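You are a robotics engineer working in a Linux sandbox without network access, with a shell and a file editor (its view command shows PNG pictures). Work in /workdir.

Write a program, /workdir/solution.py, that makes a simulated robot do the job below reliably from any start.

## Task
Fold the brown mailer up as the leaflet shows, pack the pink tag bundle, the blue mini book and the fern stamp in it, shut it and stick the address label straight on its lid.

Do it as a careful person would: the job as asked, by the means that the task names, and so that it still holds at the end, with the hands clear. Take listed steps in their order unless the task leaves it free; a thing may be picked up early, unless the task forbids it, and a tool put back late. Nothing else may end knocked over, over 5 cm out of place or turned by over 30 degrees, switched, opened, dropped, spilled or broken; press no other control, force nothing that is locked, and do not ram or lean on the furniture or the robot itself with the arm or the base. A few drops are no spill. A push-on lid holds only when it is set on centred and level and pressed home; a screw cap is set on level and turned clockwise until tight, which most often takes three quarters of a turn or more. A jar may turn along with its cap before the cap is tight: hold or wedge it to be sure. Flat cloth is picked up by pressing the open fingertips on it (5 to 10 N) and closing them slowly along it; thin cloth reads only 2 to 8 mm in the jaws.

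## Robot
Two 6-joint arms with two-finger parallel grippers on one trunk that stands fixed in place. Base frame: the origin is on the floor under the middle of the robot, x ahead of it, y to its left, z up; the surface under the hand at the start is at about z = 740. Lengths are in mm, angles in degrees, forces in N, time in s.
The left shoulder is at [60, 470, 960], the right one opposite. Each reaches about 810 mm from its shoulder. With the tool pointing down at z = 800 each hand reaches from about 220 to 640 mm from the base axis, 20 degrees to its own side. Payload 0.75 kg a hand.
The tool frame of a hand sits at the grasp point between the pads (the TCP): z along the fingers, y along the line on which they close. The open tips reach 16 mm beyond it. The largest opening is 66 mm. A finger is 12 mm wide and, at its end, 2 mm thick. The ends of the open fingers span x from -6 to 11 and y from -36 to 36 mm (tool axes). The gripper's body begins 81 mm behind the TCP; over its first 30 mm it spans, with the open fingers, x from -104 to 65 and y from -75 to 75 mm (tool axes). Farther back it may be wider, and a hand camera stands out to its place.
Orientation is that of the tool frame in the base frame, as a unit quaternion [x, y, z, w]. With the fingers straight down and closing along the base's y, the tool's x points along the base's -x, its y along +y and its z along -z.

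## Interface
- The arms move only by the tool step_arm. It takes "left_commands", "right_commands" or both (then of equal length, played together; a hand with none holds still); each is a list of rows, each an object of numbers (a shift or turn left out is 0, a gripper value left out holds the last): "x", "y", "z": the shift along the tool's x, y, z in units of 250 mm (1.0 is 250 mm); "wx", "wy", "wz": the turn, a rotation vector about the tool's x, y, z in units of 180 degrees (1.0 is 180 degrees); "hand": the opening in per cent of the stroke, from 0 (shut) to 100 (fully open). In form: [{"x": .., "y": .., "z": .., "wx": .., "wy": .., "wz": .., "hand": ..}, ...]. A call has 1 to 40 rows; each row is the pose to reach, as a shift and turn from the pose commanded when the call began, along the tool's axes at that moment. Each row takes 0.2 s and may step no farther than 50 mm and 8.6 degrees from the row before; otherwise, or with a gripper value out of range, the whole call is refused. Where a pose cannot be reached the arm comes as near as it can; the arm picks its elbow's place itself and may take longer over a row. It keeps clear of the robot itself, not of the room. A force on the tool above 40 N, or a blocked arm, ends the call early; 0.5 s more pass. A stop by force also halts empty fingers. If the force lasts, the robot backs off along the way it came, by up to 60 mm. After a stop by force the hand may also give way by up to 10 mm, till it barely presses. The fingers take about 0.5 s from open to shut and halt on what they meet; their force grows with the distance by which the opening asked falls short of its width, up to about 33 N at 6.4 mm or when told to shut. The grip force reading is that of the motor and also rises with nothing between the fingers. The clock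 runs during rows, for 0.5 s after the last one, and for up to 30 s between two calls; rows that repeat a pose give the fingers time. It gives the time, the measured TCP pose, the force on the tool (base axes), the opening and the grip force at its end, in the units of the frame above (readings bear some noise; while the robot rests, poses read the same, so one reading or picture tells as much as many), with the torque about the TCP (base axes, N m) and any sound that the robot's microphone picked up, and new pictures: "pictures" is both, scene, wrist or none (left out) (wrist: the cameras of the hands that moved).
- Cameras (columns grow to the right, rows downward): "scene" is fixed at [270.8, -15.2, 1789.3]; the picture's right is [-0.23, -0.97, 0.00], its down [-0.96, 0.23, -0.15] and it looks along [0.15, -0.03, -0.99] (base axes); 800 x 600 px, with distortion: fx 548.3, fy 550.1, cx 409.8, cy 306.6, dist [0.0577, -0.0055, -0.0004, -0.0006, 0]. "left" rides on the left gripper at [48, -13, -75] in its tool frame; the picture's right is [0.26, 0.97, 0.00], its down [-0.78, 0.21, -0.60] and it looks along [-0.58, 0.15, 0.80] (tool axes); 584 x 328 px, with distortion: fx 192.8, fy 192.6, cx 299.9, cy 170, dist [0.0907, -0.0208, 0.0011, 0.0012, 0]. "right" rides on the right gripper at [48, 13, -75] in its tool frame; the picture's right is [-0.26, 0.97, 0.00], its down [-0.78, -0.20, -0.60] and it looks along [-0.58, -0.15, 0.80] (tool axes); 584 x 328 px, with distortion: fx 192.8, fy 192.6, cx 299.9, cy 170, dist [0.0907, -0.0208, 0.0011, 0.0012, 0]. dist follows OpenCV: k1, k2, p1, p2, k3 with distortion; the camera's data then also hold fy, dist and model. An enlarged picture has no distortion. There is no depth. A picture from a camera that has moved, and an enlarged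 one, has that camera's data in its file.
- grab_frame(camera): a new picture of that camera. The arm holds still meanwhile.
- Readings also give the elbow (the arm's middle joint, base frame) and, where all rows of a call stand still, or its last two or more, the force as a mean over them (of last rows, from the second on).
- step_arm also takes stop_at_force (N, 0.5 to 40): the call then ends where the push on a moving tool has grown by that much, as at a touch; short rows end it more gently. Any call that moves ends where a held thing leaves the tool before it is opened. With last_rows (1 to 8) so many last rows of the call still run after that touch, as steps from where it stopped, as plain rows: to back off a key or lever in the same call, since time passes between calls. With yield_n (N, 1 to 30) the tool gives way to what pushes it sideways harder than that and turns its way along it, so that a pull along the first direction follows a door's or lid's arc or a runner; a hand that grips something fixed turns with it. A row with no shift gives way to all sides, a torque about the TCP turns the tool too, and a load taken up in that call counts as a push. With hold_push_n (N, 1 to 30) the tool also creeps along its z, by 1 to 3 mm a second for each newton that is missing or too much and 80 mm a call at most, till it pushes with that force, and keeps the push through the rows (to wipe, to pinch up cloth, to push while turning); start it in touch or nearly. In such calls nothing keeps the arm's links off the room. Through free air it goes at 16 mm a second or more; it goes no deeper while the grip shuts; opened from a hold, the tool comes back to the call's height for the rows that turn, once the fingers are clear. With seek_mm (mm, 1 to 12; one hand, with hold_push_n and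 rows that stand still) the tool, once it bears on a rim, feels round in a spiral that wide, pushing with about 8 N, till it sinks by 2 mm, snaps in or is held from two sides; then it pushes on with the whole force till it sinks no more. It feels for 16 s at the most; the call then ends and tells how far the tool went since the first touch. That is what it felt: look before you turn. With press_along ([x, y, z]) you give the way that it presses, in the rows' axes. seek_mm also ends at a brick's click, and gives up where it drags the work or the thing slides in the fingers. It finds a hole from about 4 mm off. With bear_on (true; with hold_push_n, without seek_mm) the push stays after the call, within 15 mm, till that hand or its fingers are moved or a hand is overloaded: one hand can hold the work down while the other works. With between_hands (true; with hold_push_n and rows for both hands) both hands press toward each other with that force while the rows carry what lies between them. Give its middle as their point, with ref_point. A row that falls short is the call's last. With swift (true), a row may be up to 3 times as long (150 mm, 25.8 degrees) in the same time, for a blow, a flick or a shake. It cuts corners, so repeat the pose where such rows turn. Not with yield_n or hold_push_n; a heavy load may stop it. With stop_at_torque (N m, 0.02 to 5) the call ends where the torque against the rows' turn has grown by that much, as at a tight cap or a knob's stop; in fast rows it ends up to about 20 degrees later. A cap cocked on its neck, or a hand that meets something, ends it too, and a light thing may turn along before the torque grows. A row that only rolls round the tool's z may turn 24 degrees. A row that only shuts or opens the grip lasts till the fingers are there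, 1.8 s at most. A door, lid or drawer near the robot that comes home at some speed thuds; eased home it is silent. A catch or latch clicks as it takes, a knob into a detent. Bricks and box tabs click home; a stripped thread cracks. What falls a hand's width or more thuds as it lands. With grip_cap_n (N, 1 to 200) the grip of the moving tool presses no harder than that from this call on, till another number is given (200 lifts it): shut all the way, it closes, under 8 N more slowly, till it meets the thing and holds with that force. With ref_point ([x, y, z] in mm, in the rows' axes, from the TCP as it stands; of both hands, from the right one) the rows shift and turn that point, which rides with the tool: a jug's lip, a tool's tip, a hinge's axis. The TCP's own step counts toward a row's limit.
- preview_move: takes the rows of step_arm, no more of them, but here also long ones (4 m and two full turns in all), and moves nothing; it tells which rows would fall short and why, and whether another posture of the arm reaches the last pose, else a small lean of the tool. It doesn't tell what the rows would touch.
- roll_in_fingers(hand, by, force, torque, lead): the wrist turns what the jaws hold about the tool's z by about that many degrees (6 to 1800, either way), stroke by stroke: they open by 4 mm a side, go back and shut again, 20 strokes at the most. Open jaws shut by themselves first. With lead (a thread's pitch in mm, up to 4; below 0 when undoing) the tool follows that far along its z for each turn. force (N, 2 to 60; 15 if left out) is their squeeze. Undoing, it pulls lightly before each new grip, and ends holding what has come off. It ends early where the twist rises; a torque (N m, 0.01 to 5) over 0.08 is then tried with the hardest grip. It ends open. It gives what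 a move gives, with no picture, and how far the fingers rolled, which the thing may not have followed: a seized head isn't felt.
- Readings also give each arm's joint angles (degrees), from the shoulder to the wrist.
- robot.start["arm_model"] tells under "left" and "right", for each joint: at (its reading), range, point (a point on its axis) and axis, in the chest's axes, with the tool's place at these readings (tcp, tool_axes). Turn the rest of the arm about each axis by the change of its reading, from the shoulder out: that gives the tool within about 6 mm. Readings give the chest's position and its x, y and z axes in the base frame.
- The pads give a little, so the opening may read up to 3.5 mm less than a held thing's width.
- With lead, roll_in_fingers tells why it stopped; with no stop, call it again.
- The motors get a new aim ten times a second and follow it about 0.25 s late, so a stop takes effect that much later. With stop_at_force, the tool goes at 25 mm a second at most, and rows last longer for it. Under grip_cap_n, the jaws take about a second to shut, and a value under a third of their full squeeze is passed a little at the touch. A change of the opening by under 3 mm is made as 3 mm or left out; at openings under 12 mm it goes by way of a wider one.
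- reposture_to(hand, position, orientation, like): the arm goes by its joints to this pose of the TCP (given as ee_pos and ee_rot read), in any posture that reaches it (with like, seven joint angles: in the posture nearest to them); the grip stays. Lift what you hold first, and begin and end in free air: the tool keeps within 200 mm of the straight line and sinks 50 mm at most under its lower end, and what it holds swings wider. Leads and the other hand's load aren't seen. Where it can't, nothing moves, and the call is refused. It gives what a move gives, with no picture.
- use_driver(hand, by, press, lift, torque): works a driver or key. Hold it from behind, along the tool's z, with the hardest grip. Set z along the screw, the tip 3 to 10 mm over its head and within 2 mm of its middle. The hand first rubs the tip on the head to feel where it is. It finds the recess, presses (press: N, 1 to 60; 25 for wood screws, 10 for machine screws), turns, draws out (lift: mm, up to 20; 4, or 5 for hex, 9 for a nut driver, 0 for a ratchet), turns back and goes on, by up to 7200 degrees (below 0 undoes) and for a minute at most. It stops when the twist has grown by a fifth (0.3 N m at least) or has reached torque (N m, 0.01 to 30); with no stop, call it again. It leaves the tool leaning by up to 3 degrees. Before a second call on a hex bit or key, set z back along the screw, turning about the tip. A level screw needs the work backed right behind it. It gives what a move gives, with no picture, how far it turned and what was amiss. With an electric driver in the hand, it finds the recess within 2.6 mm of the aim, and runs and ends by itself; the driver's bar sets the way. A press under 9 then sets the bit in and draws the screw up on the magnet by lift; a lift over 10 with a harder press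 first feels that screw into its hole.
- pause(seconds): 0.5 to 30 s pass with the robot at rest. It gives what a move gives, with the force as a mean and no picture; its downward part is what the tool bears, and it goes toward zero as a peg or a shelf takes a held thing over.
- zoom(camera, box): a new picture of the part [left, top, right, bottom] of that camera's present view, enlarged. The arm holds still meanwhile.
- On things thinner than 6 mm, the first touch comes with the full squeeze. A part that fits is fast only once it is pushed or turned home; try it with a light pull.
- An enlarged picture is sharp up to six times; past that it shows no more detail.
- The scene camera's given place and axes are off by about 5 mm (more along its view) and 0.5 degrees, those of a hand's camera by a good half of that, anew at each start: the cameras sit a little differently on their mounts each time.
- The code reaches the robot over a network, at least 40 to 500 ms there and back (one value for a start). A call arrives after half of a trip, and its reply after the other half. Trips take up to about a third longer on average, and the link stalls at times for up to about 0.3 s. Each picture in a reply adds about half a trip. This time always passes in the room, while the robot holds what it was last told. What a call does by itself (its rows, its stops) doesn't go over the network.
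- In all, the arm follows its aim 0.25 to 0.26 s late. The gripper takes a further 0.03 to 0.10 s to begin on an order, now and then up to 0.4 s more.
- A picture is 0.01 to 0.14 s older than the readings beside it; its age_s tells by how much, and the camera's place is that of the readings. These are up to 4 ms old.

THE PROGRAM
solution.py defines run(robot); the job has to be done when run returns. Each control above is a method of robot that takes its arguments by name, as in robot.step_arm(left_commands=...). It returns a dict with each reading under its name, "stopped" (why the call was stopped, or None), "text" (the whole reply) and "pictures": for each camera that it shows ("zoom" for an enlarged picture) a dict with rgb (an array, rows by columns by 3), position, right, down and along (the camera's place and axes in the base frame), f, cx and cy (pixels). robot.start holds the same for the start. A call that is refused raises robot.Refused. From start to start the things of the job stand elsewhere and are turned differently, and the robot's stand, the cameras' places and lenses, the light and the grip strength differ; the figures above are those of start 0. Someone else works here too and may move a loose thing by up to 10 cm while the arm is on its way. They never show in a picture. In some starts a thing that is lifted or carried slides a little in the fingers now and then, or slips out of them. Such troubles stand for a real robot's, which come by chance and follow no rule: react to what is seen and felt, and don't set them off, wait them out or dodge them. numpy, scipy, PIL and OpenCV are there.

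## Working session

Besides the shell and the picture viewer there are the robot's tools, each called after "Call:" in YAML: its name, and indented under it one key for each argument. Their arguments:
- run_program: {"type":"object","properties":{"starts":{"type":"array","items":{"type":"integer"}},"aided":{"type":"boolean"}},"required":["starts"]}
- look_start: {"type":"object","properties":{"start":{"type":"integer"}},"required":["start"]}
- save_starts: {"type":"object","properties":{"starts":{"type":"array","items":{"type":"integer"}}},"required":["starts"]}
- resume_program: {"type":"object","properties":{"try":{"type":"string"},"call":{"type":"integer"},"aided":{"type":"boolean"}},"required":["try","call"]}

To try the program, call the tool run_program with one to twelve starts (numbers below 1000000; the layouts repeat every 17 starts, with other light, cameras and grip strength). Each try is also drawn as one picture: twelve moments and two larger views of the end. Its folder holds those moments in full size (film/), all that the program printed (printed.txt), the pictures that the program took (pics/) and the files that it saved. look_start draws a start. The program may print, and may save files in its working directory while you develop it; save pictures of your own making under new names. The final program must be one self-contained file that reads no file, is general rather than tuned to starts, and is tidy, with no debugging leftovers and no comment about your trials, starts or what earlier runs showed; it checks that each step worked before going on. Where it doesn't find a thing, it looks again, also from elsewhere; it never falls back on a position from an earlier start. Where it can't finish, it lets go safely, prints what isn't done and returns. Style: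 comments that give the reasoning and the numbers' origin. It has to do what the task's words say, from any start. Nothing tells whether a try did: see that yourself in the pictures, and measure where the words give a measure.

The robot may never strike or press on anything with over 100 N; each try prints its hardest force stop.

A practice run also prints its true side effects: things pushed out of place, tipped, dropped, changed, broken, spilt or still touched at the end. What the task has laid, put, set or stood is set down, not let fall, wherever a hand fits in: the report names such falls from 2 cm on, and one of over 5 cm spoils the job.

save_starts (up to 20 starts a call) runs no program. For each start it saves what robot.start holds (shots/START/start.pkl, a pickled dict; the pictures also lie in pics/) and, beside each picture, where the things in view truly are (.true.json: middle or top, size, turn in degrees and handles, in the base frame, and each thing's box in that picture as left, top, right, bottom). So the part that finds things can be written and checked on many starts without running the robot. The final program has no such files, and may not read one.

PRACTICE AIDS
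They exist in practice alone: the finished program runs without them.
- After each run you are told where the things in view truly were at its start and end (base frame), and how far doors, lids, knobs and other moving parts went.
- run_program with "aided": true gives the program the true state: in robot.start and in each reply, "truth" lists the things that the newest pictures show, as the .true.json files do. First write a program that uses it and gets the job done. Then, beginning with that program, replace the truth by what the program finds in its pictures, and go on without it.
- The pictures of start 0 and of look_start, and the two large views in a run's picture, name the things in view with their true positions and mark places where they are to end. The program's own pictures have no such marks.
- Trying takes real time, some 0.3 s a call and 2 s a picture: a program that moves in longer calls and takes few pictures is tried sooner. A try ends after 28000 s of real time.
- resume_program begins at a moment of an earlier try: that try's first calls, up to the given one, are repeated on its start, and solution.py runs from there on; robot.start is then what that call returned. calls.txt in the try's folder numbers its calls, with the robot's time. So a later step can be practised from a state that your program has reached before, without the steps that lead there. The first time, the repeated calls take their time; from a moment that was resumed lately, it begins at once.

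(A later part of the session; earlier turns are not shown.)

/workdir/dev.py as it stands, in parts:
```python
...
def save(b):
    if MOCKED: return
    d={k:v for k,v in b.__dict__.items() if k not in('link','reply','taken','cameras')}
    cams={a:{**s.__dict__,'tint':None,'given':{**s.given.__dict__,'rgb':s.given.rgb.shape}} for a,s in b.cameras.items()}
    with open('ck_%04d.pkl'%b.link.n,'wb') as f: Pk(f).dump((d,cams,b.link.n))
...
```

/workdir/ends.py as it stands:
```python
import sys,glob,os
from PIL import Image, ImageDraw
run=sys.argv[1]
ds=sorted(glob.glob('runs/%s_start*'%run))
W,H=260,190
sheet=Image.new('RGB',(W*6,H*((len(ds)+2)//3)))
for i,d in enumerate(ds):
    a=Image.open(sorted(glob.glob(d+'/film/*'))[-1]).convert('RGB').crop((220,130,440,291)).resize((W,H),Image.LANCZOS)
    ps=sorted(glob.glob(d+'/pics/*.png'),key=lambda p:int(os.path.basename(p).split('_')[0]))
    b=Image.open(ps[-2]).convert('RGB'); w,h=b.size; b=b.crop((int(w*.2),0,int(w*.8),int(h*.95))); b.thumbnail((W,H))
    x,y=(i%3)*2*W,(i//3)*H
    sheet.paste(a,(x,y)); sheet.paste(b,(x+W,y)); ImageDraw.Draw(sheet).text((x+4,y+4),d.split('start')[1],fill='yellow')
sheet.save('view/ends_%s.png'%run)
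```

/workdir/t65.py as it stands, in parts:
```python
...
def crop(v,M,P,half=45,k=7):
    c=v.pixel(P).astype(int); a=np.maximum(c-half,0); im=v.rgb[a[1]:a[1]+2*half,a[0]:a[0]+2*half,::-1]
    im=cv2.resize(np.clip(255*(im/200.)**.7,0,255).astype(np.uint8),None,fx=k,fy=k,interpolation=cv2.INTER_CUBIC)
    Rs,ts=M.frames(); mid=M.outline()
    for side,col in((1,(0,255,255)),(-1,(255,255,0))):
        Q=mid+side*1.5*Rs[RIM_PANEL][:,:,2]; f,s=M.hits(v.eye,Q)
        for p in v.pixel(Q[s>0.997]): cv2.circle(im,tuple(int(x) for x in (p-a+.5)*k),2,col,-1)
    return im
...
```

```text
truly, parts that move: brown mailer right outer wall turns from 90 (shut) to 0 (open) degrees: 0 at the start, -1.1 to 90.6 on the way, 89.7 at the end; brown mailer right wall top turns from 90 (shut) to 0 (open) degrees: 0 at the start, -0.9 to 98.3 on the way, 81 at the end; brown mailer right back ear turns from 90 (shut) to 0 (open) degrees: 0 at the start, -13 to 150.4 on the way, 89.6 at the end; brown mailer right inner wall turns from 90 (shut) to 0 (open) degrees: 0 at the start, 0 to 106.6 on the way, 98.3 at the end; brown mailer right front ear turns from 90 (shut) to 0 (open) degrees: -0 at the start, -27.9 to 143.4 on the way, 89.6 at the end; brown mailer back wall turns from 90 (shut) to 0 (open) degrees: -0 at the start, -0 to 148 on the way, 90.7 at the end; brown mailer front wall turns from 90 (shut) to 0 (open) degrees: 0 at the start, 0 to 146.5 on the way, 89.4 at the end; brown mailer right lid wing turns from 90 (shut) to 0 (open) degrees: 0 at the start, -0.3 to 172 on the way, 100.4 at the end
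The label lies 0 degrees off straight.
The mailer is folded, packed, shut and labelled.

start 300: the program ran to its end; ended at 1885 s after 1106 calls; force stops 0; side effects: none; picture: runs/084_start300/film.png
truly, at the start (base frame, mm): brown mailer middle [289.0, -8.0, 741.0], turned -91.0 degrees; pink tag bundle middle [397.0, 358.0, 748.0], turned -95.0 degrees; brown mailer inside top [293.0, -8.0, 743.0], turned -91.0 degrees; blue mini book middle [518.0, 405.0, 748.0], turned 115.0 degrees; fern stamp middle [317.0, 384.0, 748.0], turned 22.0 degrees; address label middle [415.0, -287.0, 815.0], turned -93.0 degrees; brown mailer right outer wall middle [287.0, -138.0, 741.0], turned to 0.0 degrees (shut 90.0, open 0.0); brown mailer front wall middle [191.0, -7.0, 741.0], turned to 0.0 degrees (shut 90.0, open 0.0); brown mailer back wall middle [387.0, -9.0, 741.0], turned to -0.0 degrees (shut 90.0, open 0.0); brown mailer right front ear middle [191.0, -124.0, 741.0], turned to -0.0 degrees (shut 90.0, open 0.0); brown mailer right back ear middle [384.0, -126.0, 741.0], turned to 0.0 degrees (shut 90.0, open 0.0); brown mailer right wall top middle [287.0, -177.0, 741.0], turned to 0.0 degrees (shut 90.0, open 0.0); brown mailer left inner wall middle [291.0, 202.0, 741.0], turned to 0.0 degrees (shut 90.0, open 0.0); brown mailer left wall top middle [290.0, 162.0, 741.0], turned to 0.0 degrees (shut 90.0, open 0.0); brown mailer left outer wall middle [290.0, 122.0, 741.0], turned to 0.0 degrees (shut 90.0, open 0.0); brown mailer left front ear middle [193.0, 111.0, 741.0], turned to -0.0 degrees (shut 90.0, open 0.0)
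truly, at the end (base frame, mm): brown mailer middle [368.0, -23.0, 741.0], turned -90.0 degrees; pink tag bundle middle [374.0, -22.0, 751.0], turned -178.0 degrees; brown mailer inside top [372.0, -23.0, 743.0], turned -90.0 degrees; fern stamp middle [371.0, -24.0, 784.0], turned 1.0 degrees; address label middle [369.0, -46.0, 814.0], turned -89.0 degrees; label feeder middle [453.0, -289.0, 777.0], turned -93.0 degrees; brown mailer left wall top middle [368.0, 67.0, 815.0], turned to 80.3 degrees (shut 90.0, open 0.0); brown mailer right wall top middle [369.0, -113.0, 815.0], turned to 80.8 degrees (shut 90.0, open 0.0); brown mailer left front ear middle [333.0, 67.0, 777.0], turned to 89.6 degrees (shut 90.0, open 0.0); brown mailer right front ear middle [335.0, -114.0, 777.0], turned to 89.6 degrees (shut 90.0, open 0.0); brown mailer left outer wall middle [367.0, 70.0, 778.0], turned to 89.7 degrees (shut 90.0, open 0.0); brown mailer right outer wall middle [369.0, -117.0, 778.0], turned to 89.7 degrees (shut 90.0, open 0.0); brown mailer left inner wall middle [368.0, 63.0, 780.0], turned to 99.0 degrees (shut 90.0, open 0.0); brown mailer right inner wall middle [369.0, -110.0, 780.0], turned to 98.6 degrees (shut 90.0, open 0.0); brown mailer left lid wing middle [369.0, 54.0, 785.0], turned to 100.1 degrees (shut 90.0, open 0.0); brown mailer right lid wing middle [370.0, -100.0, 785.0], turned to 100.3 degrees (shut 90.0, open 0.0)
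truly, parts that move: brown mailer right outer wall turns from 90 (shut) to 0 (open) degrees: 0 at the start, -0.5 to 90.7 on the way, 89.7 at the end; brown mailer front wall turns from 90 (shut) to 0 (open) degrees: 0 at the start, 0 to 150.7 on the way, 89.4 at the end; brown mailer back wall turns from 90 (shut) to 0 (open) degrees: -0 at the start, -0 to 154.3 on the way, 90.7 at the end; brown mailer right front ear turns from 90 (shut) to 0 (open) degrees: -0 at the start, -43 to 144.8 on the way, 89.6 at the end; brown mailer right back ear turns from 90 (shut) to 0 (open) degrees: 0 at the start, -28 to 151.3 on the way, 89.6 at the end; brown mailer right wall top turns from 90 (shut) to 0 (open) degrees: 0 at the start, -1 to 98.3 on the way, 80.8 at the end; brown mailer left inner wall turns from 90 (shut) to 0 (open) degrees: 0 at the start, -0.3 to 109.8 on the way, 99 at the end; brown mailer left wall top turns from 90 (shut) to 0 (open) degrees: 0 at the start, -0.2 to 91.2 on the way, 80.3 at the end
stopped in row 5 (left hand): the held thing left the tool; the commanded pose is now the measured one; letting go and looking again
the fern stamp has moved; letting go and looking again
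The label lies 0 degrees off straight.
The mailer is folded, packed, shut and labelled.

start 301: the program ran to its end; ended at 1870 s after 984 calls; force stops 0; side effects: none; picture: runs/084_start301/film.png
truly, at the start (base frame, mm): brown mailer middle [314.0, -55.0, 741.0], turned -83.0 degrees; pink tag bundle middle [429.0, 337.0, 748.0], turned -75.0 degrees; brown mailer inside top [318.0, -54.0, 743.0], turned -83.0 degrees; blue mini book middle [544.0, 279.0, 748.0], turned -156.0 degrees; fern stamp middle [301.0, 296.0, 748.0], turned 91.0 degrees; address label middle [360.0, -397.0, 815.0], turned -87.0 degrees; brown mailer left inner wall middle [287.0, 152.0, 741.0], turned to 0.0 degrees (shut 90.0, open 0.0); brown mailer left wall top middle [292.0, 113.0, 741.0], turned to 0.0 degrees (shut 90.0, open 0.0); brown mailer left outer wall middle [297.0, 74.0, 741.0], turned to 0.0 degrees (shut 90.0, open 0.0); brown mailer left back ear middle [394.0, 74.0, 741.0], turned to 0.0 degrees (shut 90.0, open 0.0); brown mailer front wall middle [217.0, -68.0, 741.0], turned to 0.0 degrees (shut 90.0, open 0.0); brown mailer right front ear middle [233.0, -184.0, 741.0], turned to -0.0 degrees (shut 90.0, open 0.0); brown mailer left front ear middle [203.0, 49.0, 741.0], turned to -0.0 degrees (shut 90.0, open 0.0); brown mailer right outer wall middle [331.0, -184.0, 741.0], turned to 0.0 degrees (shut 90.0, open 0.0); brown mailer right wall top middle [336.0, -223.0, 741.0], turned to 0.0 degrees (shut 90.0, open 0.0); brown mailer left lid wing middle [493.0, 79.0, 741.0], turned to 0.0 degrees (shut 90.0, open 0.0)
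truly, at the end (base frame, mm): brown mailer middle [372.0, -26.0, 741.0], turned -88.0 degrees; pink tag bundle middle [378.0, -27.0, 751.0], turned -178.0 degrees; brown mailer inside top [376.0, -26.0, 743.0], turned -88.0 degrees; blue mini book middle [377.0, -27.0, 767.0], turned -178.0 degrees; fern stamp middle [371.0, -26.0, 784.0], turned 2.0 degrees; address label middle [374.0, -45.0, 814.0], turned -88.0 degrees; label feeder middle [398.0, -395.0, 777.0], turned -87.0 degrees; brown mailer right wall top middle [375.0, -117.0, 815.0], turned to 81.3 degrees (shut 90.0, open 0.0); brown mailer left wall top middle [370.0, 64.0, 815.0], turned to 81.6 degrees (shut 90.0, open 0.0); brown mailer right front ear middle [341.0, -118.0, 777.0], turned to 89.6 degrees (shut 90.0, open 0.0); brown mailer right outer wall middle [375.0, -120.0, 778.0], turned to 89.7 degrees (shut 90.0, open 0.0); brown mailer left front ear middle [336.0, 63.0, 777.0], turned to 89.6 degrees (shut 90.0, open 0.0); brown mailer left outer wall middle [370.0, 67.0, 778.0], turned to 89.7 degrees (shut 90.0, open 0.0); brown mailer right inner wall middle [375.0, -113.0, 780.0], turned to 98.1 degrees (shut 90.0, open 0.0); brown mailer right lid wing middle [376.0, -103.0, 785.0], turned to 100.8 degrees (shut 90.0, open 0.0); brown mailer left inner wall middle [370.0, 60.0, 780.0], turned to 97.8 degrees (shut 90.0, open 0.0)
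truly, parts that move: brown mailer left inner wall turns from 90 (shut) to 0 (open) degrees: 0 at the start, -0.1 to 109 on the way, 97.8 at the end; brown mailer left wall top turns from 90 (shut) to 0 (open) degrees: 0 at the start, -1 to 93.4 on the way, 81.6 at the end; brown mailer left outer wall turns from 90 (shut) to 0 (open) degrees: 0 at the start, -0.1 to 92.3 on the way, 89.7 at the end; brown mailer left back ear turns from 90 (shut) to 0 (open) degrees: 0 at the start, -28.3 to 151 on the way, 89.6 at the end; brown mailer front wall turns from 90 (shut) to 0 (open) degrees: 0 at the start, 0 to 149.5 on the way, 89.4 at the end; brown mailer right front ear turns from 90 (shut) to 0 (open) degrees: -0 at the start, -38.6 to 145.6 on the way, 89.6 at the end; brown mailer left front ear turns from 90 (shut) to 0 (open) degrees: -0 at the start, -38.6 to 143.9 on the way, 89.6 at the end; brown mailer right outer wall turns from 90 (shut) to 0 (open) degrees: 0 at the start, -0.3 to 90.8 on the way, 89.7 at the end
The label lies 0 degrees off straight.
The mailer is folded, packed, shut and labelled.

start 302: the program ran to its end; ended at 1621 s after 920 calls; force stops 1, the hardest at 40 N; side effects: none; picture: runs/084_start302/film.png
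truly, at the start (base frame, mm): brown mailer middle [314.0, -12.0, 741.0], turned -112.0 degrees; pink tag bundle middle [476.0, 329.0, 748.0], turned -91.0 degrees; brown mailer inside top [317.0, -13.0, 743.0], turned -112.0 degrees; blue mini book middle [547.0, 353.0, 748.0], turned -86.0 degrees; fern stamp middle [371.0, 286.0, 748.0], turned -13.0 degrees; address label middle [408.0, -386.0, 815.0], turned -73.0 degrees; brown mailer left inner wall middle [392.0, 182.0, 741.0], turned to 0.0 degrees (shut 90.0, open 0.0); brown mailer back wall middle [405.0, -48.0, 741.0], turned to -0.0 degrees (shut 90.0, open 0.0); brown mailer left wall top middle [377.0, 146.0, 741.0], turned to 0.0 degrees (shut 90.0, open 0.0); brown mailer left outer wall middle [362.0, 109.0, 741.0], turned to 0.0 degrees (shut 90.0, open 0.0); brown mailer right back ear middle [360.0, -157.0, 741.0], turned to 0.0 degrees (shut 90.0, open 0.0); brown mailer right outer wall middle [265.0, -132.0, 741.0], turned to 0.0 degrees (shut 90.0, open 0.0); brown mailer left front ear middle [268.0, 134.0, 741.0], turned to -0.0 degrees (shut 90.0, open 0.0); brown mailer front wall middle [223.0, 25.0, 741.0], turned to 0.0 degrees (shut 90.0, open 0.0); brown mailer left back ear middle [447.0, 62.0, 741.0], turned to 0.0 degrees (shut 90.0, open 0.0); brown mailer lid middle [494.0, -84.0, 741.0], turned to -0.0 degrees (shut 90.0, open 0.0)
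truly, at the end (base frame, mm): brown mailer middle [357.0, -18.0, 741.0], turned -90.0 degrees; brown mailer inside top [361.0, -18.0, 743.0], turned -90.0 degrees; blue mini book middle [361.0, -18.0, 767.0], turned 179.0 degrees; fern stamp middle [362.0, -18.0, 784.0], turned -179.0 degrees; address label middle [358.0, -40.0, 814.0], turned -90.0 degrees; label feeder middle [445.0, -375.0, 777.0], turned -73.0 degrees; brown mailer right wall top middle [357.0, -108.0, 815.0], turned to 81.4 degrees (shut 90.0, open 0.0); brown mailer left wall top middle [357.0, 73.0, 815.0], turned to 81.6 degrees (shut 90.0, open 0.0); brown mailer right outer wall middle [357.0, -111.0, 778.0], turned to 89.7 degrees (shut 90.0, open 0.0); brown mailer right front ear middle [323.0, -108.0, 777.0], turned to 89.6 degrees (shut 90.0, open 0.0); brown mailer right inner wall middle [357.0, -104.0, 780.0], turned to 98.0 degrees (shut 90.0, open 0.0); brown mailer left outer wall middle [357.0, 76.0, 778.0], turned to 89.7 degrees (shut 90.0, open 0.0); brown mailer left front ear middle [323.0, 73.0, 777.0], turned to 89.6 degrees (shut 90.0, open 0.0); brown mailer right lid wing middle [358.0, -95.0, 785.0], turned to 100.1 degrees (shut 90.0, open 0.0); brown mailer right back ear middle [390.0, -108.0, 776.0], turned to 89.6 degrees (shut 90.0, open 0.0); brown mailer left inner wall middle [357.0, 69.0, 780.0], turned to 97.8 degrees (shut 90.0, open 0.0)
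truly, parts that move: brown mailer left inner wall turns from 90 (shut) to 0 (open) degrees: 0 at the start, 0 to 109.3 on the way, 97.8 at the end; brown mailer back wall turns from 90 (shut) to 0 (open) degrees: -0 at the start, -0 to 148.6 on the way, 90.7 at the end; brown mailer left wall top turns from 90 (shut) to 0 (open) degrees: 0 at the start, -1.2 to 94.4 on the way, 81.6 at the end; brown mailer left outer wall turns from 90 (shut) to 0 (open) degrees: 0 at the start, 0 to 91.7 on the way, 89.7 at the end; brown mailer right back ear turns from 90 (shut) to 0 (open) degrees: 0 at the start, -29.6 to 149.2 on the way, 89.6 at the end; brown mailer right outer wall turns from 90 (shut) to 0 (open) degrees: 0 at the start, -1.4 to 90.7 on the way, 89.7 at the end; brown mailer left front ear turns from 90 (shut) to 0 (open) degrees: -0 at the start, -49.5 to 143.9 on the way, 89.6 at the end; brown mailer front wall turns from 90 (shut) to 0 (open) degrees: 0 at the start, 0 to 152.5 on the way, 89.4 at the end
stopped in row 1 (right hand): the force on the tool passed its limit at 40 N (the readings are from after the stop); the commanded pose is now the measured one; letting go and looking again
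The label lies 0 degrees off straight.
The mailer is folded, packed, shut and labelled.

start 303: the program ran to its end; ended at 1759 s after 1019 calls; force stops 0; side effects: none; picture: runs/084_start303/film.png
truly, at the start (base frame, mm): brown mailer middle [291.0, -12.0, 741.0], turned -109.0 degrees; pink tag bundle middle [417.0, 371.0, 748.0], turned 78.0 degrees; brown mailer inside top [295.0, -13.0, 743.0], turned -109.0 degrees; blue mini book middle [528.0, 382.0, 748.0], turned -106.0 degrees; fern stamp middle [305.0, 394.0, 748.0], turned 147.0 degrees; address label middle [356.0, -355.0, 815.0], turned -91.0 degrees; brown mailer front wall middle [198.0, 20.0, 741.0], turned to 0.0 degrees (shut 90.0, open 0.0); brown mailer left inner wall middle [359.0, 185.0, 741.0], turned to 0.0 degrees (shut 90.0, open 0.0); brown mailer back wall middle [383.0, -44.0, 741.0], turned to -0.0 degrees (shut 90.0, open 0.0); brown mailer right outer wall middle [248.0, -135.0, 741.0], turned to 0.0 degrees (shut 90.0, open 0.0); brown mailer left outer wall middle [333.0, 111.0, 741.0], turned to 0.0 degrees (shut 90.0, open 0.0); brown mailer left wall top middle [346.0, 148.0, 741.0], turned to 0.0 degrees (shut 90.0, open 0.0); brown mailer right front ear middle [161.0, -92.0, 741.0], turned to -0.0 degrees (shut 90.0, open 0.0); brown mailer left front ear middle [238.0, 131.0, 741.0], turned to -0.0 degrees (shut 90.0, open 0.0); brown mailer right back ear middle [344.0, -155.0, 741.0], turned to 0.0 degrees (shut 90.0, open 0.0); brown mailer left back ear middle [421.0, 67.0, 741.0], turned to 0.0 degrees (shut 90.0, open 0.0)
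truly, at the end (base frame, mm): brown mailer middle [365.0, -21.0, 741.0], turned -89.0 degrees; pink tag bundle middle [369.0, -20.0, 751.0], turned 1.0 degrees; brown mailer inside top [369.0, -21.0, 743.0], turned -89.0 degrees; blue mini book middle [368.0, -20.0, 767.0], turned -178.0 degrees; fern stamp middle [366.0, -21.0, 784.0], turned 2.0 degrees; address label middle [365.0, -42.0, 814.0], turned -88.0 degrees; label feeder middle [394.0, -356.0, 777.0], turned -91.0 degrees; brown mailer right wall top middle [366.0, -111.0, 815.0], turned to 82.3 degrees (shut 90.0, open 0.0); brown mailer left wall top middle [363.0, 69.0, 815.0], turned to 80.9 degrees (shut 90.0, open 0.0); brown mailer right front ear middle [332.0, -112.0, 777.0], turned to 89.6 degrees (shut 90.0, open 0.0); brown mailer right outer wall middle [366.0, -115.0, 778.0], turned to 89.7 degrees (shut 90.0, open 0.0); brown mailer left front ear middle [329.0, 68.0, 777.0], turned to 89.6 degrees (shut 90.0, open 0.0); brown mailer left outer wall middle [363.0, 72.0, 778.0], turned to 89.7 degrees (shut 90.0, open 0.0); brown mailer right inner wall middle [366.0, -108.0, 779.0], turned to 97.1 degrees (shut 90.0, open 0.0); brown mailer left inner wall middle [363.0, 65.0, 780.0], turned to 98.5 degrees (shut 90.0, open 0.0); brown mailer right lid wing middle [367.0, -98.0, 785.0], turned to 100.0 degrees (shut 90.0, open 0.0)
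truly, parts that move: brown mailer front wall turns from 90 (shut) to 0 (open) degrees: 0 at the start, 0 to 156.7 on the way, 89.4 at the end; brown mailer left inner wall turns from 90 (shut) to 0 (open) degrees: 0 at the start, -0.1 to 109.4 on the way, 98.5 at the end; brown mailer back wall turns from 90 (shut) to 0 (open) degrees: -0 at the start, -0 to 147.9 on the way, 90.7 at the end; brown mailer right outer wall turns from 90 (shut) to 0 (open) degrees: 0 at the start, -0.2 to 90.4 on the way, 89.7 at the end; brown mailer left outer wall turns from 90 (shut) to 0 (open) degrees: 0 at the start, 0 to 92.6 on the way, 89.7 at the end; brown mailer left wall top turns from 90 (shut) to 0 (open) degrees: 0 at the start, -1.3 to 94.4 on the way, 80.9 at the end; brown mailer right front ear turns from 90 (shut) to 0 (open) degrees: -0 at the start, -63.7 to 144.6 on the way, 89.6 at the end; brown mailer left front ear turns from 90 (shut) to 0 (open) degrees: -0 at the start, -63.7 to 145.6 on the way, 89.6 at the end
The label lies 0 degrees off straight.
The mailer is folded, packed, shut and labelled.

start 304: the program ran to its end; ended at 1749 s after 948 calls; force stops 0; side effects: none; picture: runs/084_start304/film.png
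truly, at the start (base frame, mm): brown mailer middle [310.0, 61.0, 741.0], turned -79.0 degrees; pink tag bundle middle [501.0, 339.0, 748.0], turned -115.0 degrees; brown mailer inside top [314.0, 62.0, 743.0], turned -79.0 degrees; blue mini book middle [600.0, 365.0, 748.0], turned 80.0 degrees; fern stamp middle [373.0, 380.0, 748.0], turned -32.0 degrees; address label middle [467.0, -340.0, 815.0], turned -101.0 degrees; brown mailer left inner wall middle [271.0, 267.0, 741.0], turned to 0.0 degrees (shut 90.0, open 0.0); brown mailer left wall top middle [278.0, 228.0, 741.0], turned to 0.0 degrees (shut 90.0, open 0.0); brown mailer left back ear middle [383.0, 195.0, 741.0], turned to 0.0 degrees (shut 90.0, open 0.0); brown mailer left lid wing middle [481.0, 205.0, 741.0], turned to 0.0 degrees (shut 90.0, open 0.0); brown mailer left outer wall middle [286.0, 189.0, 741.0], turned to 0.0 degrees (shut 90.0, open 0.0); brown mailer right outer wall middle [334.0, -66.0, 741.0], turned to 0.0 degrees (shut 90.0, open 0.0); brown mailer right front ear middle [237.0, -72.0, 741.0], turned to -0.0 degrees (shut 90.0, open 0.0); brown mailer front wall middle [214.0, 43.0, 741.0], turned to 0.0 degrees (shut 90.0, open 0.0); brown mailer right wall top middle [342.0, -105.0, 741.0], turned to 0.0 degrees (shut 90.0, open 0.0); brown mailer right back ear middle [427.0, -36.0, 741.0], turned to 0.0 degrees (shut 90.0, open 0.0)
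truly, at the end (base frame, mm): brown mailer middle [377.0, -28.0, 741.0], turned -90.0 degrees; brown mailer inside top [381.0, -28.0, 743.0], turned -90.0 degrees; fern stamp middle [382.0, -29.0, 784.0], turned 180.0 degrees; address label middle [377.0, -46.0, 814.0], turned -89.0 degrees; brown mailer right wall top middle [377.0, -118.0, 815.0], turned to 82.2 degrees (shut 90.0, open 0.0); brown mailer left wall top middle [377.0, 62.0, 815.0], turned to 81.9 degrees (shut 90.0, open 0.0); label feeder middle [505.0, -347.0, 777.0], turned -101.0 degrees; brown mailer right front ear middle [343.0, -118.0, 777.0], turned to 89.6 degrees (shut 90.0, open 0.0); brown mailer right outer wall middle [377.0, -121.0, 778.0], turned to 89.7 degrees (shut 90.0, open 0.0); brown mailer left front ear middle [343.0, 62.0, 777.0], turned to 89.6 degrees (shut 90.0, open 0.0); brown mailer left outer wall middle [377.0, 66.0, 778.0], turned to 89.7 degrees (shut 90.0, open 0.0); brown mailer right inner wall middle [377.0, -114.0, 779.0], turned to 97.2 degrees (shut 90.0, open 0.0); brown mailer left inner wall middle [377.0, 59.0, 779.0], turned to 97.5 degrees (shut 90.0, open 0.0); brown mailer right lid wing middle [378.0, -105.0, 785.0], turned to 100.5 degrees (shut 90.0, open 0.0); brown mailer left lid wing middle [379.0, 49.0, 785.0], turned to 100.3 degrees (shut 90.0, open 0.0); brown mailer right back ear middle [410.0, -118.0, 776.0], turned to 89.6 degrees (shut 90.0, open 0.0)
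truly, parts that move: brown mailer left inner wall turns from 90 (shut) to 0 (open) degrees: 0 at the start, -0.1 to 109.7 on the way, 97.5 at the end; brown mailer left wall top turns from 90 (shut) to 0 (open) degrees: 0 at the start, -1.3 to 94.5 on the way, 81.9 at the end; brown mailer left back ear turns from 90 (shut) to 0 (open) degrees: 0 at the start, -49.8 to 150.4 on the way, 89.6 at the end; brown mailer left lid wing turns from 90 (shut) to 0 (open) degrees: 0 at the start, -8.7 to 172 on the way, 100.3 at the end; brown mailer left outer wall turns from 90 (shut) to 0 (open) degrees: 0 at the start, -0.1 to 91.9 on the way, 89.7 at the end; brown mailer right outer wall turns from 90 (shut) to 0 (open) degrees: 0 at the start, -0.3 to 90.4 on the way, 89.7 at the end; brown mailer right front ear turns from 90 (shut) to 0 (open) degrees: -0 at the start, -27.9 to 147.1 on the way, 89.6 at the end; brown mailer front wall turns from 90 (shut) to 0 (open) degrees: 0 at the start, 0 to 146.9 on the way, 89.4 at the end
The label lies 0 degrees off straight.
The mailer is folded, packed, shut and labelled.

start 305: the program ran to its end; ended at 1864 s after 1053 calls; force stops 0; side effects: none; picture: runs/084_start305/film.png
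truly, at the start (base frame, mm): brown mailer middle [332.0, -29.0, 741.0], turned -87.0 degrees; pink tag bundle middle [447.0, 400.0, 748.0], turned -108.0 degrees; brown mailer inside top [336.0, -29.0, 743.0], turned -87.0 degrees; blue mini book middle [540.0, 340.0, 748.0], turned 75.0 degrees; fern stamp middle [297.0, 290.0, 748.0], turned -36.0 degrees; address label middle [380.0, -379.0, 815.0], turned -65.0 degrees; brown mailer back wall middle [430.0, -23.0, 741.0], turned to -0.0 degrees (shut 90.0, open 0.0); brown mailer right outer wall middle [339.0, -159.0, 741.0], turned to 0.0 degrees (shut 90.0, open 0.0); brown mailer front wall middle [234.0, -35.0, 741.0], turned to 0.0 degrees (shut 90.0, open 0.0); brown mailer right back ear middle [435.0, -141.0, 741.0], turned to 0.0 degrees (shut 90.0, open 0.0); brown mailer right front ear middle [242.0, -152.0, 741.0], turned to -0.0 degrees (shut 90.0, open 0.0); brown mailer left outer wall middle [324.0, 101.0, 741.0], turned to 0.0 degrees (shut 90.0, open 0.0); brown mailer right wall top middle [342.0, -199.0, 741.0], turned to 0.0 degrees (shut 90.0, open 0.0); brown mailer left back ear middle [421.0, 94.0, 741.0], turned to 0.0 degrees (shut 90.0, open 0.0); brown mailer left front ear middle [228.0, 83.0, 741.0], turned to -0.0 degrees (shut 90.0, open 0.0); brown mailer lid middle [526.0, -18.0, 741.0], turned to -0.0 degrees (shut 90.0, open 0.0)
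truly, at the end (base frame, mm): brown mailer middle [365.0, -32.0, 741.0], turned -90.0 degrees; pink tag bundle middle [369.0, -32.0, 751.0], turned 178.0 degrees; brown mailer inside top [369.0, -32.0, 743.0], turned -90.0 degrees; blue mini book middle [367.0, -30.0, 767.0], turned 1.0 degrees; fern stamp middle [371.0, -32.0, 784.0], turned -180.0 degrees; address label middle [365.0, -53.0, 814.0], turned -91.0 degrees; label feeder middle [414.0, -363.0, 777.0], turned -65.0 degrees; brown mailer right wall top middle [365.0, -122.0, 815.0], turned to 81.6 degrees (shut 90.0, open 0.0); brown mailer left wall top middle [366.0, 58.0, 815.0], turned to 81.3 degrees (shut 90.0, open 0.0); brown mailer right front ear middle [331.0, -122.0, 777.0], turned to 89.6 degrees (shut 90.0, open 0.0); brown mailer right outer wall middle [365.0, -125.0, 778.0], turned to 89.7 degrees (shut 90.0, open 0.0); brown mailer right inner wall middle [365.0, -118.0, 780.0], turned to 97.7 degrees (shut 90.0, open 0.0); brown mailer right lid wing middle [367.0, -109.0, 785.0], turned to 100.8 degrees (shut 90.0, open 0.0); brown mailer left front ear middle [332.0, 58.0, 777.0], turned to 89.6 degrees (shut 90.0, open 0.0); brown mailer left outer wall middle [366.0, 62.0, 778.0], turned to 89.7 degrees (shut 90.0, open 0.0); brown mailer right back ear middle [398.0, -122.0, 776.0], turned to 89.6 degrees (shut 90.0, open 0.0)
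truly, parts that move: brown mailer back wall turns from 90 (shut) to 0 (open) degrees: -0 at the start, -0 to 148.1 on the way, 90.7 at the end; brown mailer right outer wall turns from 90 (shut) to 0 (open) degrees: 0 at the start, -1.9 to 90.4 on the way, 89.7 at the end; brown mailer front wall turns from 90 (shut) to 0 (open) degrees: 0 at the start, 0 to 149.5 on the way, 89.4 at the end; brown mailer right back ear turns from 90 (shut) to 0 (open) degrees: 0 at the start, -27.8 to 150.2 on the way, 89.6 at the end; brown mailer right front ear turns from 90 (shut) to 0 (open) degrees: -0 at the start, -38.5 to 145.3 on the way, 89.6 at the end; brown mailer left outer wall turns from 90 (shut) to 0 (open) degrees: 0 at the start, 0 to 93.2 on the way, 89.7 at the end; brown mailer right wall top turns from 90 (shut) to 0 (open) degrees: 0 at the start, -1.1 to 98.2 on the way, 81.6 at the end; brown mailer left back ear turns from 90 (shut) to 0 (open) degrees: 0 at the start, -12.9 to 148.1 on the way, 89.6 at the end
the pink tag bundle has moved; letting go and looking again
The label lies 1 degrees off straight.
The mailer is folded, packed, shut and labelled.

start 306: the program ran to its end; ended at 1780 s after 928 calls; force stops 0; side effects: none; picture: runs/084_start306/film.png
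truly, at the start (base frame, mm): brown mailer middle [313.0, -26.0, 741.0], turned -113.0 degrees; pink tag bundle middle [476.0, 286.0, 748.0], turned -85.0 degrees; brown mailer inside top [317.0, -27.0, 743.0], turned -113.0 degrees; blue mini book middle [567.0, 329.0, 748.0], turned -153.0 degrees; fern stamp middle [393.0, 274.0, 748.0], turned 42.0 degrees; address label middle [495.0, -375.0, 815.0], turned -71.0 degrees; brown mailer back wall middle [404.0, -64.0, 741.0], turned to -0.0 degrees (shut 90.0, open 0.0); brown mailer right back ear middle [357.0, -172.0, 741.0], turned to 0.0 degrees (shut 90.0, open 0.0); brown mailer right outer wall middle [263.0, -146.0, 741.0], turned to 0.0 degrees (shut 90.0, open 0.0); brown mailer right wall top middle [248.0, -183.0, 741.0], turned to 0.0 degrees (shut 90.0, open 0.0); brown mailer front wall middle [223.0, 12.0, 741.0], turned to 0.0 degrees (shut 90.0, open 0.0); brown mailer lid middle [493.0, -101.0, 741.0], turned to -0.0 degrees (shut 90.0, open 0.0); brown mailer left back ear middle [448.0, 45.0, 741.0], turned to 0.0 degrees (shut 90.0, open 0.0); brown mailer right front ear middle [179.0, -97.0, 741.0], turned to -0.0 degrees (shut 90.0, open 0.0); brown mailer right lid wing middle [451.0, -202.0, 741.0], turned to 0.0 degrees (shut 90.0, open 0.0); brown mailer left outer wall middle [364.0, 94.0, 741.0], turned to 0.0 degrees (shut 90.0, open 0.0)
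truly, at the end (base frame, mm): brown mailer middle [362.0, -23.0, 741.0], turned -89.0 degrees; brown mailer inside top [366.0, -23.0, 743.0], turned -89.0 degrees; blue mini book middle [366.0, -21.0, 767.0], turned -179.0 degrees; fern stamp middle [363.0, -22.0, 784.0], turned 1.0 degrees; address label middle [362.0, -42.0, 814.0], turned -89.0 degrees; brown mailer right wall top middle [363.0, -113.0, 815.0], turned to 80.5 degrees (shut 90.0, open 0.0); brown mailer left wall top middle [360.0, 67.0, 815.0], turned to 81.4 degrees (shut 90.0, open 0.0); brown mailer right front ear middle [329.0, -114.0, 777.0], turned to 89.6 degrees (shut 90.0, open 0.0); brown mailer right outer wall middle [363.0, -117.0, 778.0], turned to 89.7 degrees (shut 90.0, open 0.0); brown mailer right inner wall middle [363.0, -109.0, 780.0], turned to 98.9 degrees (shut 90.0, open 0.0); label feeder middle [530.0, -362.0, 777.0], turned -71.0 degrees; brown mailer left front ear middle [326.0, 67.0, 777.0], turned to 89.6 degrees (shut 90.0, open 0.0); brown mailer left outer wall middle [360.0, 70.0, 778.0], turned to 89.7 degrees (shut 90.0, open 0.0); brown mailer right lid wing middle [364.0, -100.0, 785.0], turned to 100.5 degrees (shut 90.0, open 0.0); brown mailer left inner wall middle [360.0, 63.0, 780.0], turned to 97.9 degrees (shut 90.0, open 0.0); brown mailer right back ear middle [396.0, -113.0, 776.0], turned to 89.6 degrees (shut 90.0, open 0.0)
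truly, parts that move: brown mailer back wall turns from 90 (shut) to 0 (open) degrees: -0 at the start, -0 to 148.2 on the way, 90.7 at the end; brown mailer right back ear turns from 90 (shut) to 0 (open) degrees: 0 at the start, -28 to 151.2 on the way, 89.6 at the end; brown mailer right outer wall turns from 90 (shut) to 0 (open) degrees: 0 at the start, -0.9 to 90.4 on the way, 89.7 at the end; brown mailer right wall top turns from 90 (shut) to 0 (open) degrees: 0 at the start, -1.1 to 98.1 on the way, 80.5 at the end; brown mailer front wall turns from 90 (shut) to 0 (open) degrees: 0 at the start, 0 to 148.7 on the way, 89.4 at the end; brown mailer lid turns from 90 (shut) to 0 (open) degrees: -0 at the start, -3.5 to 91.5 on the way, 91.5 at the end; brown mailer left back ear turns from 90 (shut) to 0 (open) degrees: 0 at the start, -13.3 to 148.1 on the way, 89.6 at the end; brown mailer right front ear turns from 90 (shut) to 0 (open) degrees: -0 at the start, -34.8 to 143.6 on the way, 89.6 at the end
The label lies 0 degrees off straight.
The mailer is folded, packed, shut and labelled.

start 307: the program ran to its end; ended at 1796 s after 1016 calls; force stops 0; side effects: none; picture: runs/084_start307/film.png
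truly, at the start (base frame, mm): brown mailer middle [297.0, 7.0, 741.0], turned -95.0 degrees; pink tag bundle middle [409.0, 372.0, 748.0], turned -71.0 degrees; brown mailer inside top [301.0, 7.0, 743.0], turned -95.0 degrees; blue mini book middle [505.0, 380.0, 748.0], turned -99.0 degrees; fern stamp middle [319.0, 349.0, 748.0], turned -8.0 degrees; address label middle [422.0, -306.0, 815.0], turned -98.0 degrees; brown mailer left inner wall middle [317.0, 215.0, 741.0], turned to 0.0 degrees (shut 90.0, open 0.0); brown mailer front wall middle [200.0, 16.0, 741.0], turned to 0.0 degrees (shut 90.0, open 0.0); brown mailer back wall middle [395.0, -2.0, 741.0], turned to -0.0 degrees (shut 90.0, open 0.0); brown mailer right outer wall middle [285.0, -122.0, 741.0], turned to 0.0 degrees (shut 90.0, open 0.0); brown mailer left wall top middle [313.0, 176.0, 741.0], turned to 0.0 degrees (shut 90.0, open 0.0); brown mailer right front ear middle [190.0, -101.0, 741.0], turned to -0.0 degrees (shut 90.0, open 0.0); brown mailer right back ear middle [382.0, -119.0, 741.0], turned to 0.0 degrees (shut 90.0, open 0.0); brown mailer left outer wall middle [310.0, 136.0, 741.0], turned to 0.0 degrees (shut 90.0, open 0.0); brown mailer right wall top middle [281.0, -162.0, 741.0], turned to 0.0 degrees (shut 90.0, open 0.0); brown mailer left back ear middle [405.0, 115.0, 741.0], turned to 0.0 degrees (shut 90.0, open 0.0)
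truly, at the end (base frame, mm): brown mailer middle [369.0, -17.0, 741.0], turned -89.0 degrees; pink tag bundle middle [377.0, -18.0, 751.0], turned -179.0 degrees; brown mailer inside top [373.0, -17.0, 743.0], turned -89.0 degrees; blue mini book middle [372.0, -14.0, 767.0], turned -180.0 degrees; fern stamp middle [372.0, -16.0, 784.0], turned -178.0 degrees; address label middle [370.0, -36.0, 814.0], turned -89.0 degrees; label feeder middle [459.0, -311.0, 777.0], turned -98.0 degrees; brown mailer right wall top middle [371.0, -107.0, 815.0], turned to 80.8 degrees (shut 90.0, open 0.0); brown mailer left wall top middle [368.0, 73.0, 815.0], turned to 81.2 degrees (shut 90.0, open 0.0); brown mailer right front ear middle [337.0, -108.0, 777.0], turned to 89.6 degrees (shut 90.0, open 0.0); brown mailer right outer wall middle [371.0, -110.0, 778.0], turned to 89.7 degrees (shut 90.0, open 0.0); brown mailer left front ear middle [334.0, 73.0, 777.0], turned to 89.6 degrees (shut 90.0, open 0.0); brown mailer right inner wall middle [371.0, -103.0, 780.0], turned to 98.6 degrees (shut 90.0, open 0.0); brown mailer left outer wall middle [368.0, 77.0, 778.0], turned to 89.7 degrees (shut 90.0, open 0.0); brown mailer right lid wing middle [372.0, -94.0, 785.0], turned to 100.1 degrees (shut 90.0, open 0.0); brown mailer left inner wall middle [368.0, 69.0, 780.0], turned to 98.1 degrees (shut 90.0, open 0.0)
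truly, parts that move: brown mailer left inner wall turns from 90 (shut) to 0 (open) degrees: 0 at the start, -0.1 to 109.5 on the way, 98.1 at the end; brown mailer front wall turns from 90 (shut) to 0 (open) degrees: 0 at the start, 0 to 155.7 on the way, 89.4 at the end; brown mailer back wall turns from 90 (shut) to 0 (open) degrees: -0 at the start, -0 to 148.1 on the way, 90.7 at the end; brown mailer right outer wall turns from 90 (shut) to 0 (open) degrees: 0 at the start, -0.5 to 90.4 on the way, 89.7 at the end; brown mailer left wall top turns from 90 (shut) to 0 (open) degrees: 0 at the start, -0.8 to 94.7 on the way, 81.2 at the end; brown mailer right front ear turns from 90 (shut) to 0 (open) degrees: -0 at the start, -60.6 to 144.9 on the way, 89.6 at the end; brown mailer right back ear turns from 90 (shut) to 0 (open) degrees: 0 at the start, -13.3 to 149.8 on the way, 89.6 at the end; brown mailer left outer wall turns from 90 (shut) to 0 (open) degrees: 0 at the start, -0.1 to 92.1 on the way, 89.7 at the end
the fern stamp has moved; letting go and looking again
The label lies 0 degrees off straight.
The mailer is folded, packed, shut and labelled.

start 308: the program ran to its end; ended at 1819 s after 924 calls; force stops 0; side effects: none; picture: runs/084_start308/film.png
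truly, at the start (base frame, mm): brown mailer middle [288.0, 17.0, 741.0], turned -87.0 degrees; pink tag bundle middle [434.0, 333.0, 748.0], turned -90.0 degrees; brown mailer inside top [292.0, 17.0, 743.0], turned -87.0 degrees; blue mini book middle [544.0, 329.0, 748.0], turned 68.0 degrees; fern stamp middle [336.0, 392.0, 748.0], turned -90.0 degrees; address label middle [378.0, -332.0, 815.0], turned -109.0 degrees; brown mailer right back ear middle [391.0, -96.0, 741.0], turned to 0.0 degrees (shut 90.0, open 0.0); brown mailer right outer wall middle [295.0, -113.0, 741.0], turned to 0.0 degrees (shut 90.0, open 0.0); brown mailer back wall middle [386.0, 22.0, 741.0], turned to -0.0 degrees (shut 90.0, open 0.0); brown mailer right wall top middle [297.0, -153.0, 741.0], turned to 0.0 degrees (shut 90.0, open 0.0); brown mailer right inner wall middle [299.0, -192.0, 741.0], turned to 0.0 degrees (shut 90.0, open 0.0); brown mailer right lid wing middle [488.0, -82.0, 741.0], turned to 0.0 degrees (shut 90.0, open 0.0); brown mailer right front ear middle [198.0, -106.0, 741.0], turned to -0.0 degrees (shut 90.0, open 0.0); brown mailer lid middle [482.0, 27.0, 741.0], turned to -0.0 degrees (shut 90.0, open 0.0); brown mailer front wall middle [191.0, 12.0, 741.0], turned to 0.0 degrees (shut 90.0, open 0.0); brown mailer left back ear middle [378.0, 139.0, 741.0], turned to 0.0 degrees (shut 90.0, open 0.0)
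truly, at the end (base frame, mm): brown mailer middle [374.0, -20.0, 741.0], turned -91.0 degrees; pink tag bundle middle [378.0, -18.0, 751.0], turned 179.0 degrees; brown mailer inside top [378.0, -21.0, 743.0], turned -91.0 degrees; blue mini book middle [377.0, -21.0, 767.0], turned -1.0 degrees; fern stamp middle [379.0, -18.0, 784.0], turned -177.0 degrees; address label middle [372.0, -42.0, 814.0], turned -92.0 degrees; label feeder middle [414.0, -345.0, 777.0], turned -109.0 degrees; brown mailer right wall top middle [372.0, -111.0, 815.0], turned to 82.1 degrees (shut 90.0, open 0.0); brown mailer left wall top middle [375.0, 70.0, 815.0], turned to 82.2 degrees (shut 90.0, open 0.0); brown mailer right front ear middle [338.0, -110.0, 777.0], turned to 89.6 degrees (shut 90.0, open 0.0); brown mailer right outer wall middle [372.0, -114.0, 778.0], turned to 89.7 degrees (shut 90.0, open 0.0); brown mailer right inner wall middle [372.0, -107.0, 779.0], turned to 97.3 degrees (shut 90.0, open 0.0); brown mailer left front ear middle [341.0, 70.0, 777.0], turned to 89.6 degrees (shut 90.0, open 0.0); brown mailer left outer wall middle [375.0, 73.0, 778.0], turned to 89.7 degrees (shut 90.0, open 0.0); brown mailer right lid wing middle [374.0, -97.0, 785.0], turned to 100.7 degrees (shut 90.0, open 0.0); brown mailer right back ear middle [406.0, -111.0, 776.0], turned to 89.6 degrees (shut 90.0, open 0.0)
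truly, parts that move: brown mailer right back ear turns from 90 (shut) to 0 (open) degrees: 0 at the start, -24.8 to 150.9 on the way, 89.6 at the end; brown mailer right outer wall turns from 90 (shut) to 0 (open) degrees: 0 at the start, -0.4 to 90.4 on the way, 89.7 at the end; brown mailer back wall turns from 90 (shut) to 0 (open) degrees: -0 at the start, -0 to 153.4 on the way, 90.7 at the end; brown mailer right wall top turns from 90 (shut) to 0 (open) degrees: 0 at the start, -1 to 98.3 on the way, 82.1 at the end; brown mailer right inner wall turns from 90 (shut) to 0 (open) degrees: 0 at the start, 0 to 105.6 on the way, 97.3 at the end; brown mailer right lid wing turns from 90 (shut) to 0 (open) degrees: 0 at the start, 0 to 172 on the way, 100.7 at the end; brown mailer right front ear turns from 90 (shut) to 0 (open) degrees: -0 at the start, -48.2 to 147.4 on the way, 89.6 at the end; brown mailer lid turns from 90 (shut) to 0 (open) degrees: -0 at the start, -2.7 to 91.5 on the way, 91.5 at the end
The label lies 0 degrees off straight.
The mailer is folded, packed, shut and labelled.
```

```bash
cd /workdir; python3 ends.py 084; cmp solution.py runs/084_start308/solution.py && echo "solution.py is the tested file"
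python3 - <<'E'
L=[l.split() for l in open('runs/084_start302/calls.txt') if l[0].isdigit()]
s=''
for i,l in enumerate(L[66:],66):
    c={'step_arm':'.','zoom':'z','reposture_to':'R','pause':'P','grab_frame':'g'}[l[3]]
    if c=='P': c='\n[%s %ds]P'%(l[0],float(l[1])-float(L[i-1][1]))
    s+=c
print(s)
E
```

```text
solution.py is the tested file
gzRzRzRzRzRR..........R.R.zzzRR..........R.R.zzzR...zzR.........................R.R.zzzR..zzR......
[166 12s]P...R.R.zzzRR.........R.R.zzzRR.........R.R.zzzR...zzR..................R.R.zzzR.....zzR.......R....z...
[270 12s]P....R.R.zzzR..zzR....
[292 12s]P...R.R.zzzR.......R.zzzRR..........R.R.zzzR...zzR...
[345 12s]P..R.zzR......
[359 12s]P...R.zzR....z.R...
[378 12s]P..R.zzR.....
[391 12s]P...R.zz.RR..........R.R.zzzR..zzR..........................R.R.zzzR..zzR....
[468 6s]P......R.R.zzzR.......R.zzzR.....zzR.......R.zz........zz.....R.zzzR.....zzR.........................R.R.zzzR.....zzR.......
[592 6s]P...R.zzR........R.zz.......zz.....R.zzzRzR.z....z......z.zz..........R.zzzRzR.z....z........z.zz..........R.zzzRzR.z...z.......z.zz..........R.zzzzzzR.....zzR..........R.zzR......
[772 3s]P...R.zzR......z...R......
[798 3s]P...R.zz...R.zzzR.....zzR....z....R.R.zzzRzR....z.........zzR..z.RRRR.......R........R.R.zzzzR....................R.zzzz
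```

View /workdir/view/ends_084.png

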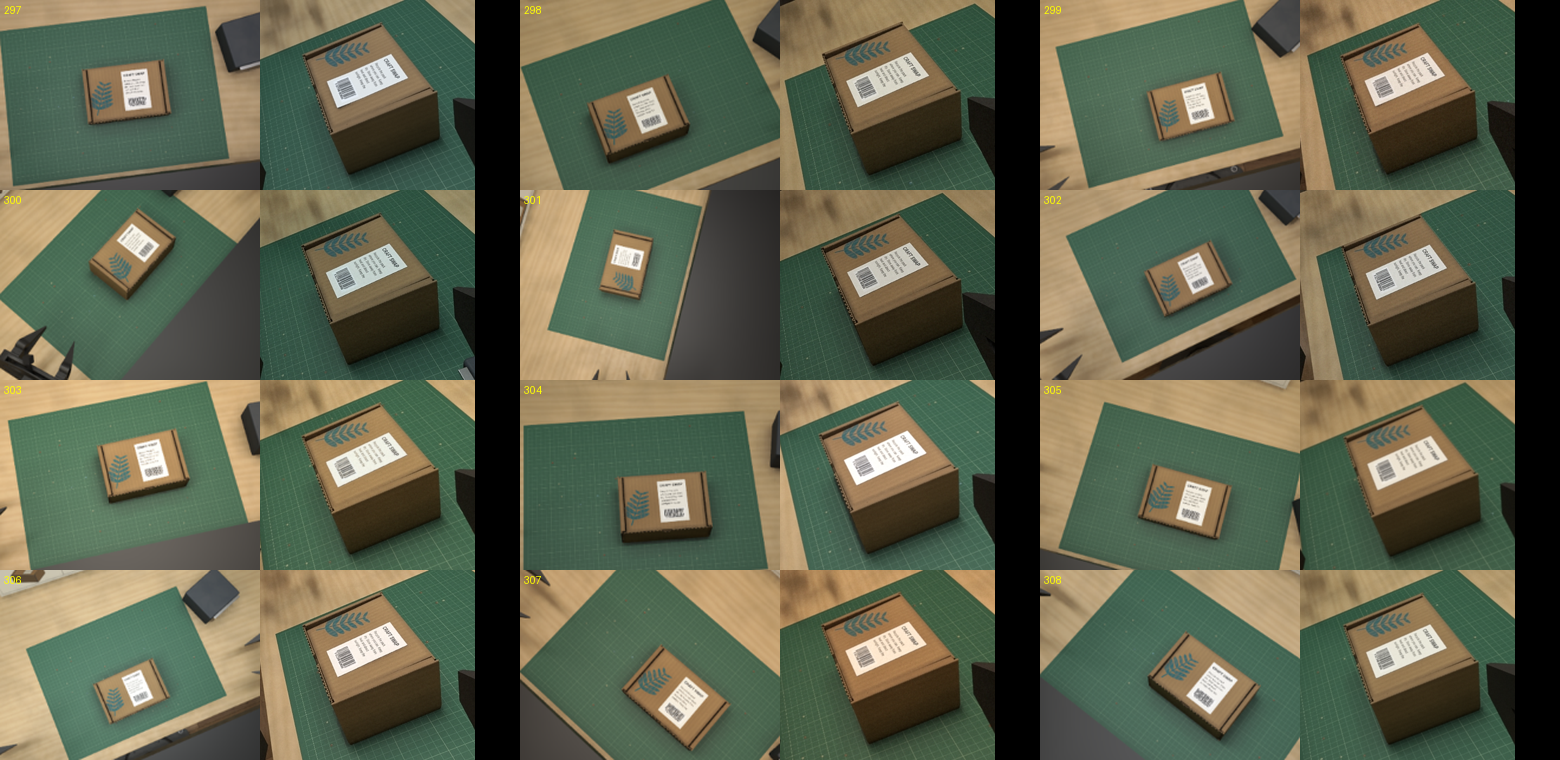

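```bash
cd /workdir && python3 - <<'E'
import glob,os
from PIL import Image
sheet=Image.new('RGB',(1500,760))
for r,s in enumerate((297,299)):
    ps=sorted(glob.glob('runs/084_start%d/pics/*.png'%s),key=lambda p:int(os.path.basename(p).split('_')[0]))
    for c,p in enumerate((ps[-6],ps[-3],ps[-2])):
        im=Image.open(p).convert('RGB'); w,h=im.size
        sheet.paste(im.crop((int(w*.33),int(h*.1),int(w*.72),int(h*.62))).resize((500,380),Image.LANCZOS),(c*500,r*380))
sheet.save('view/lab297.png')
E
```

```text
(no output)
```

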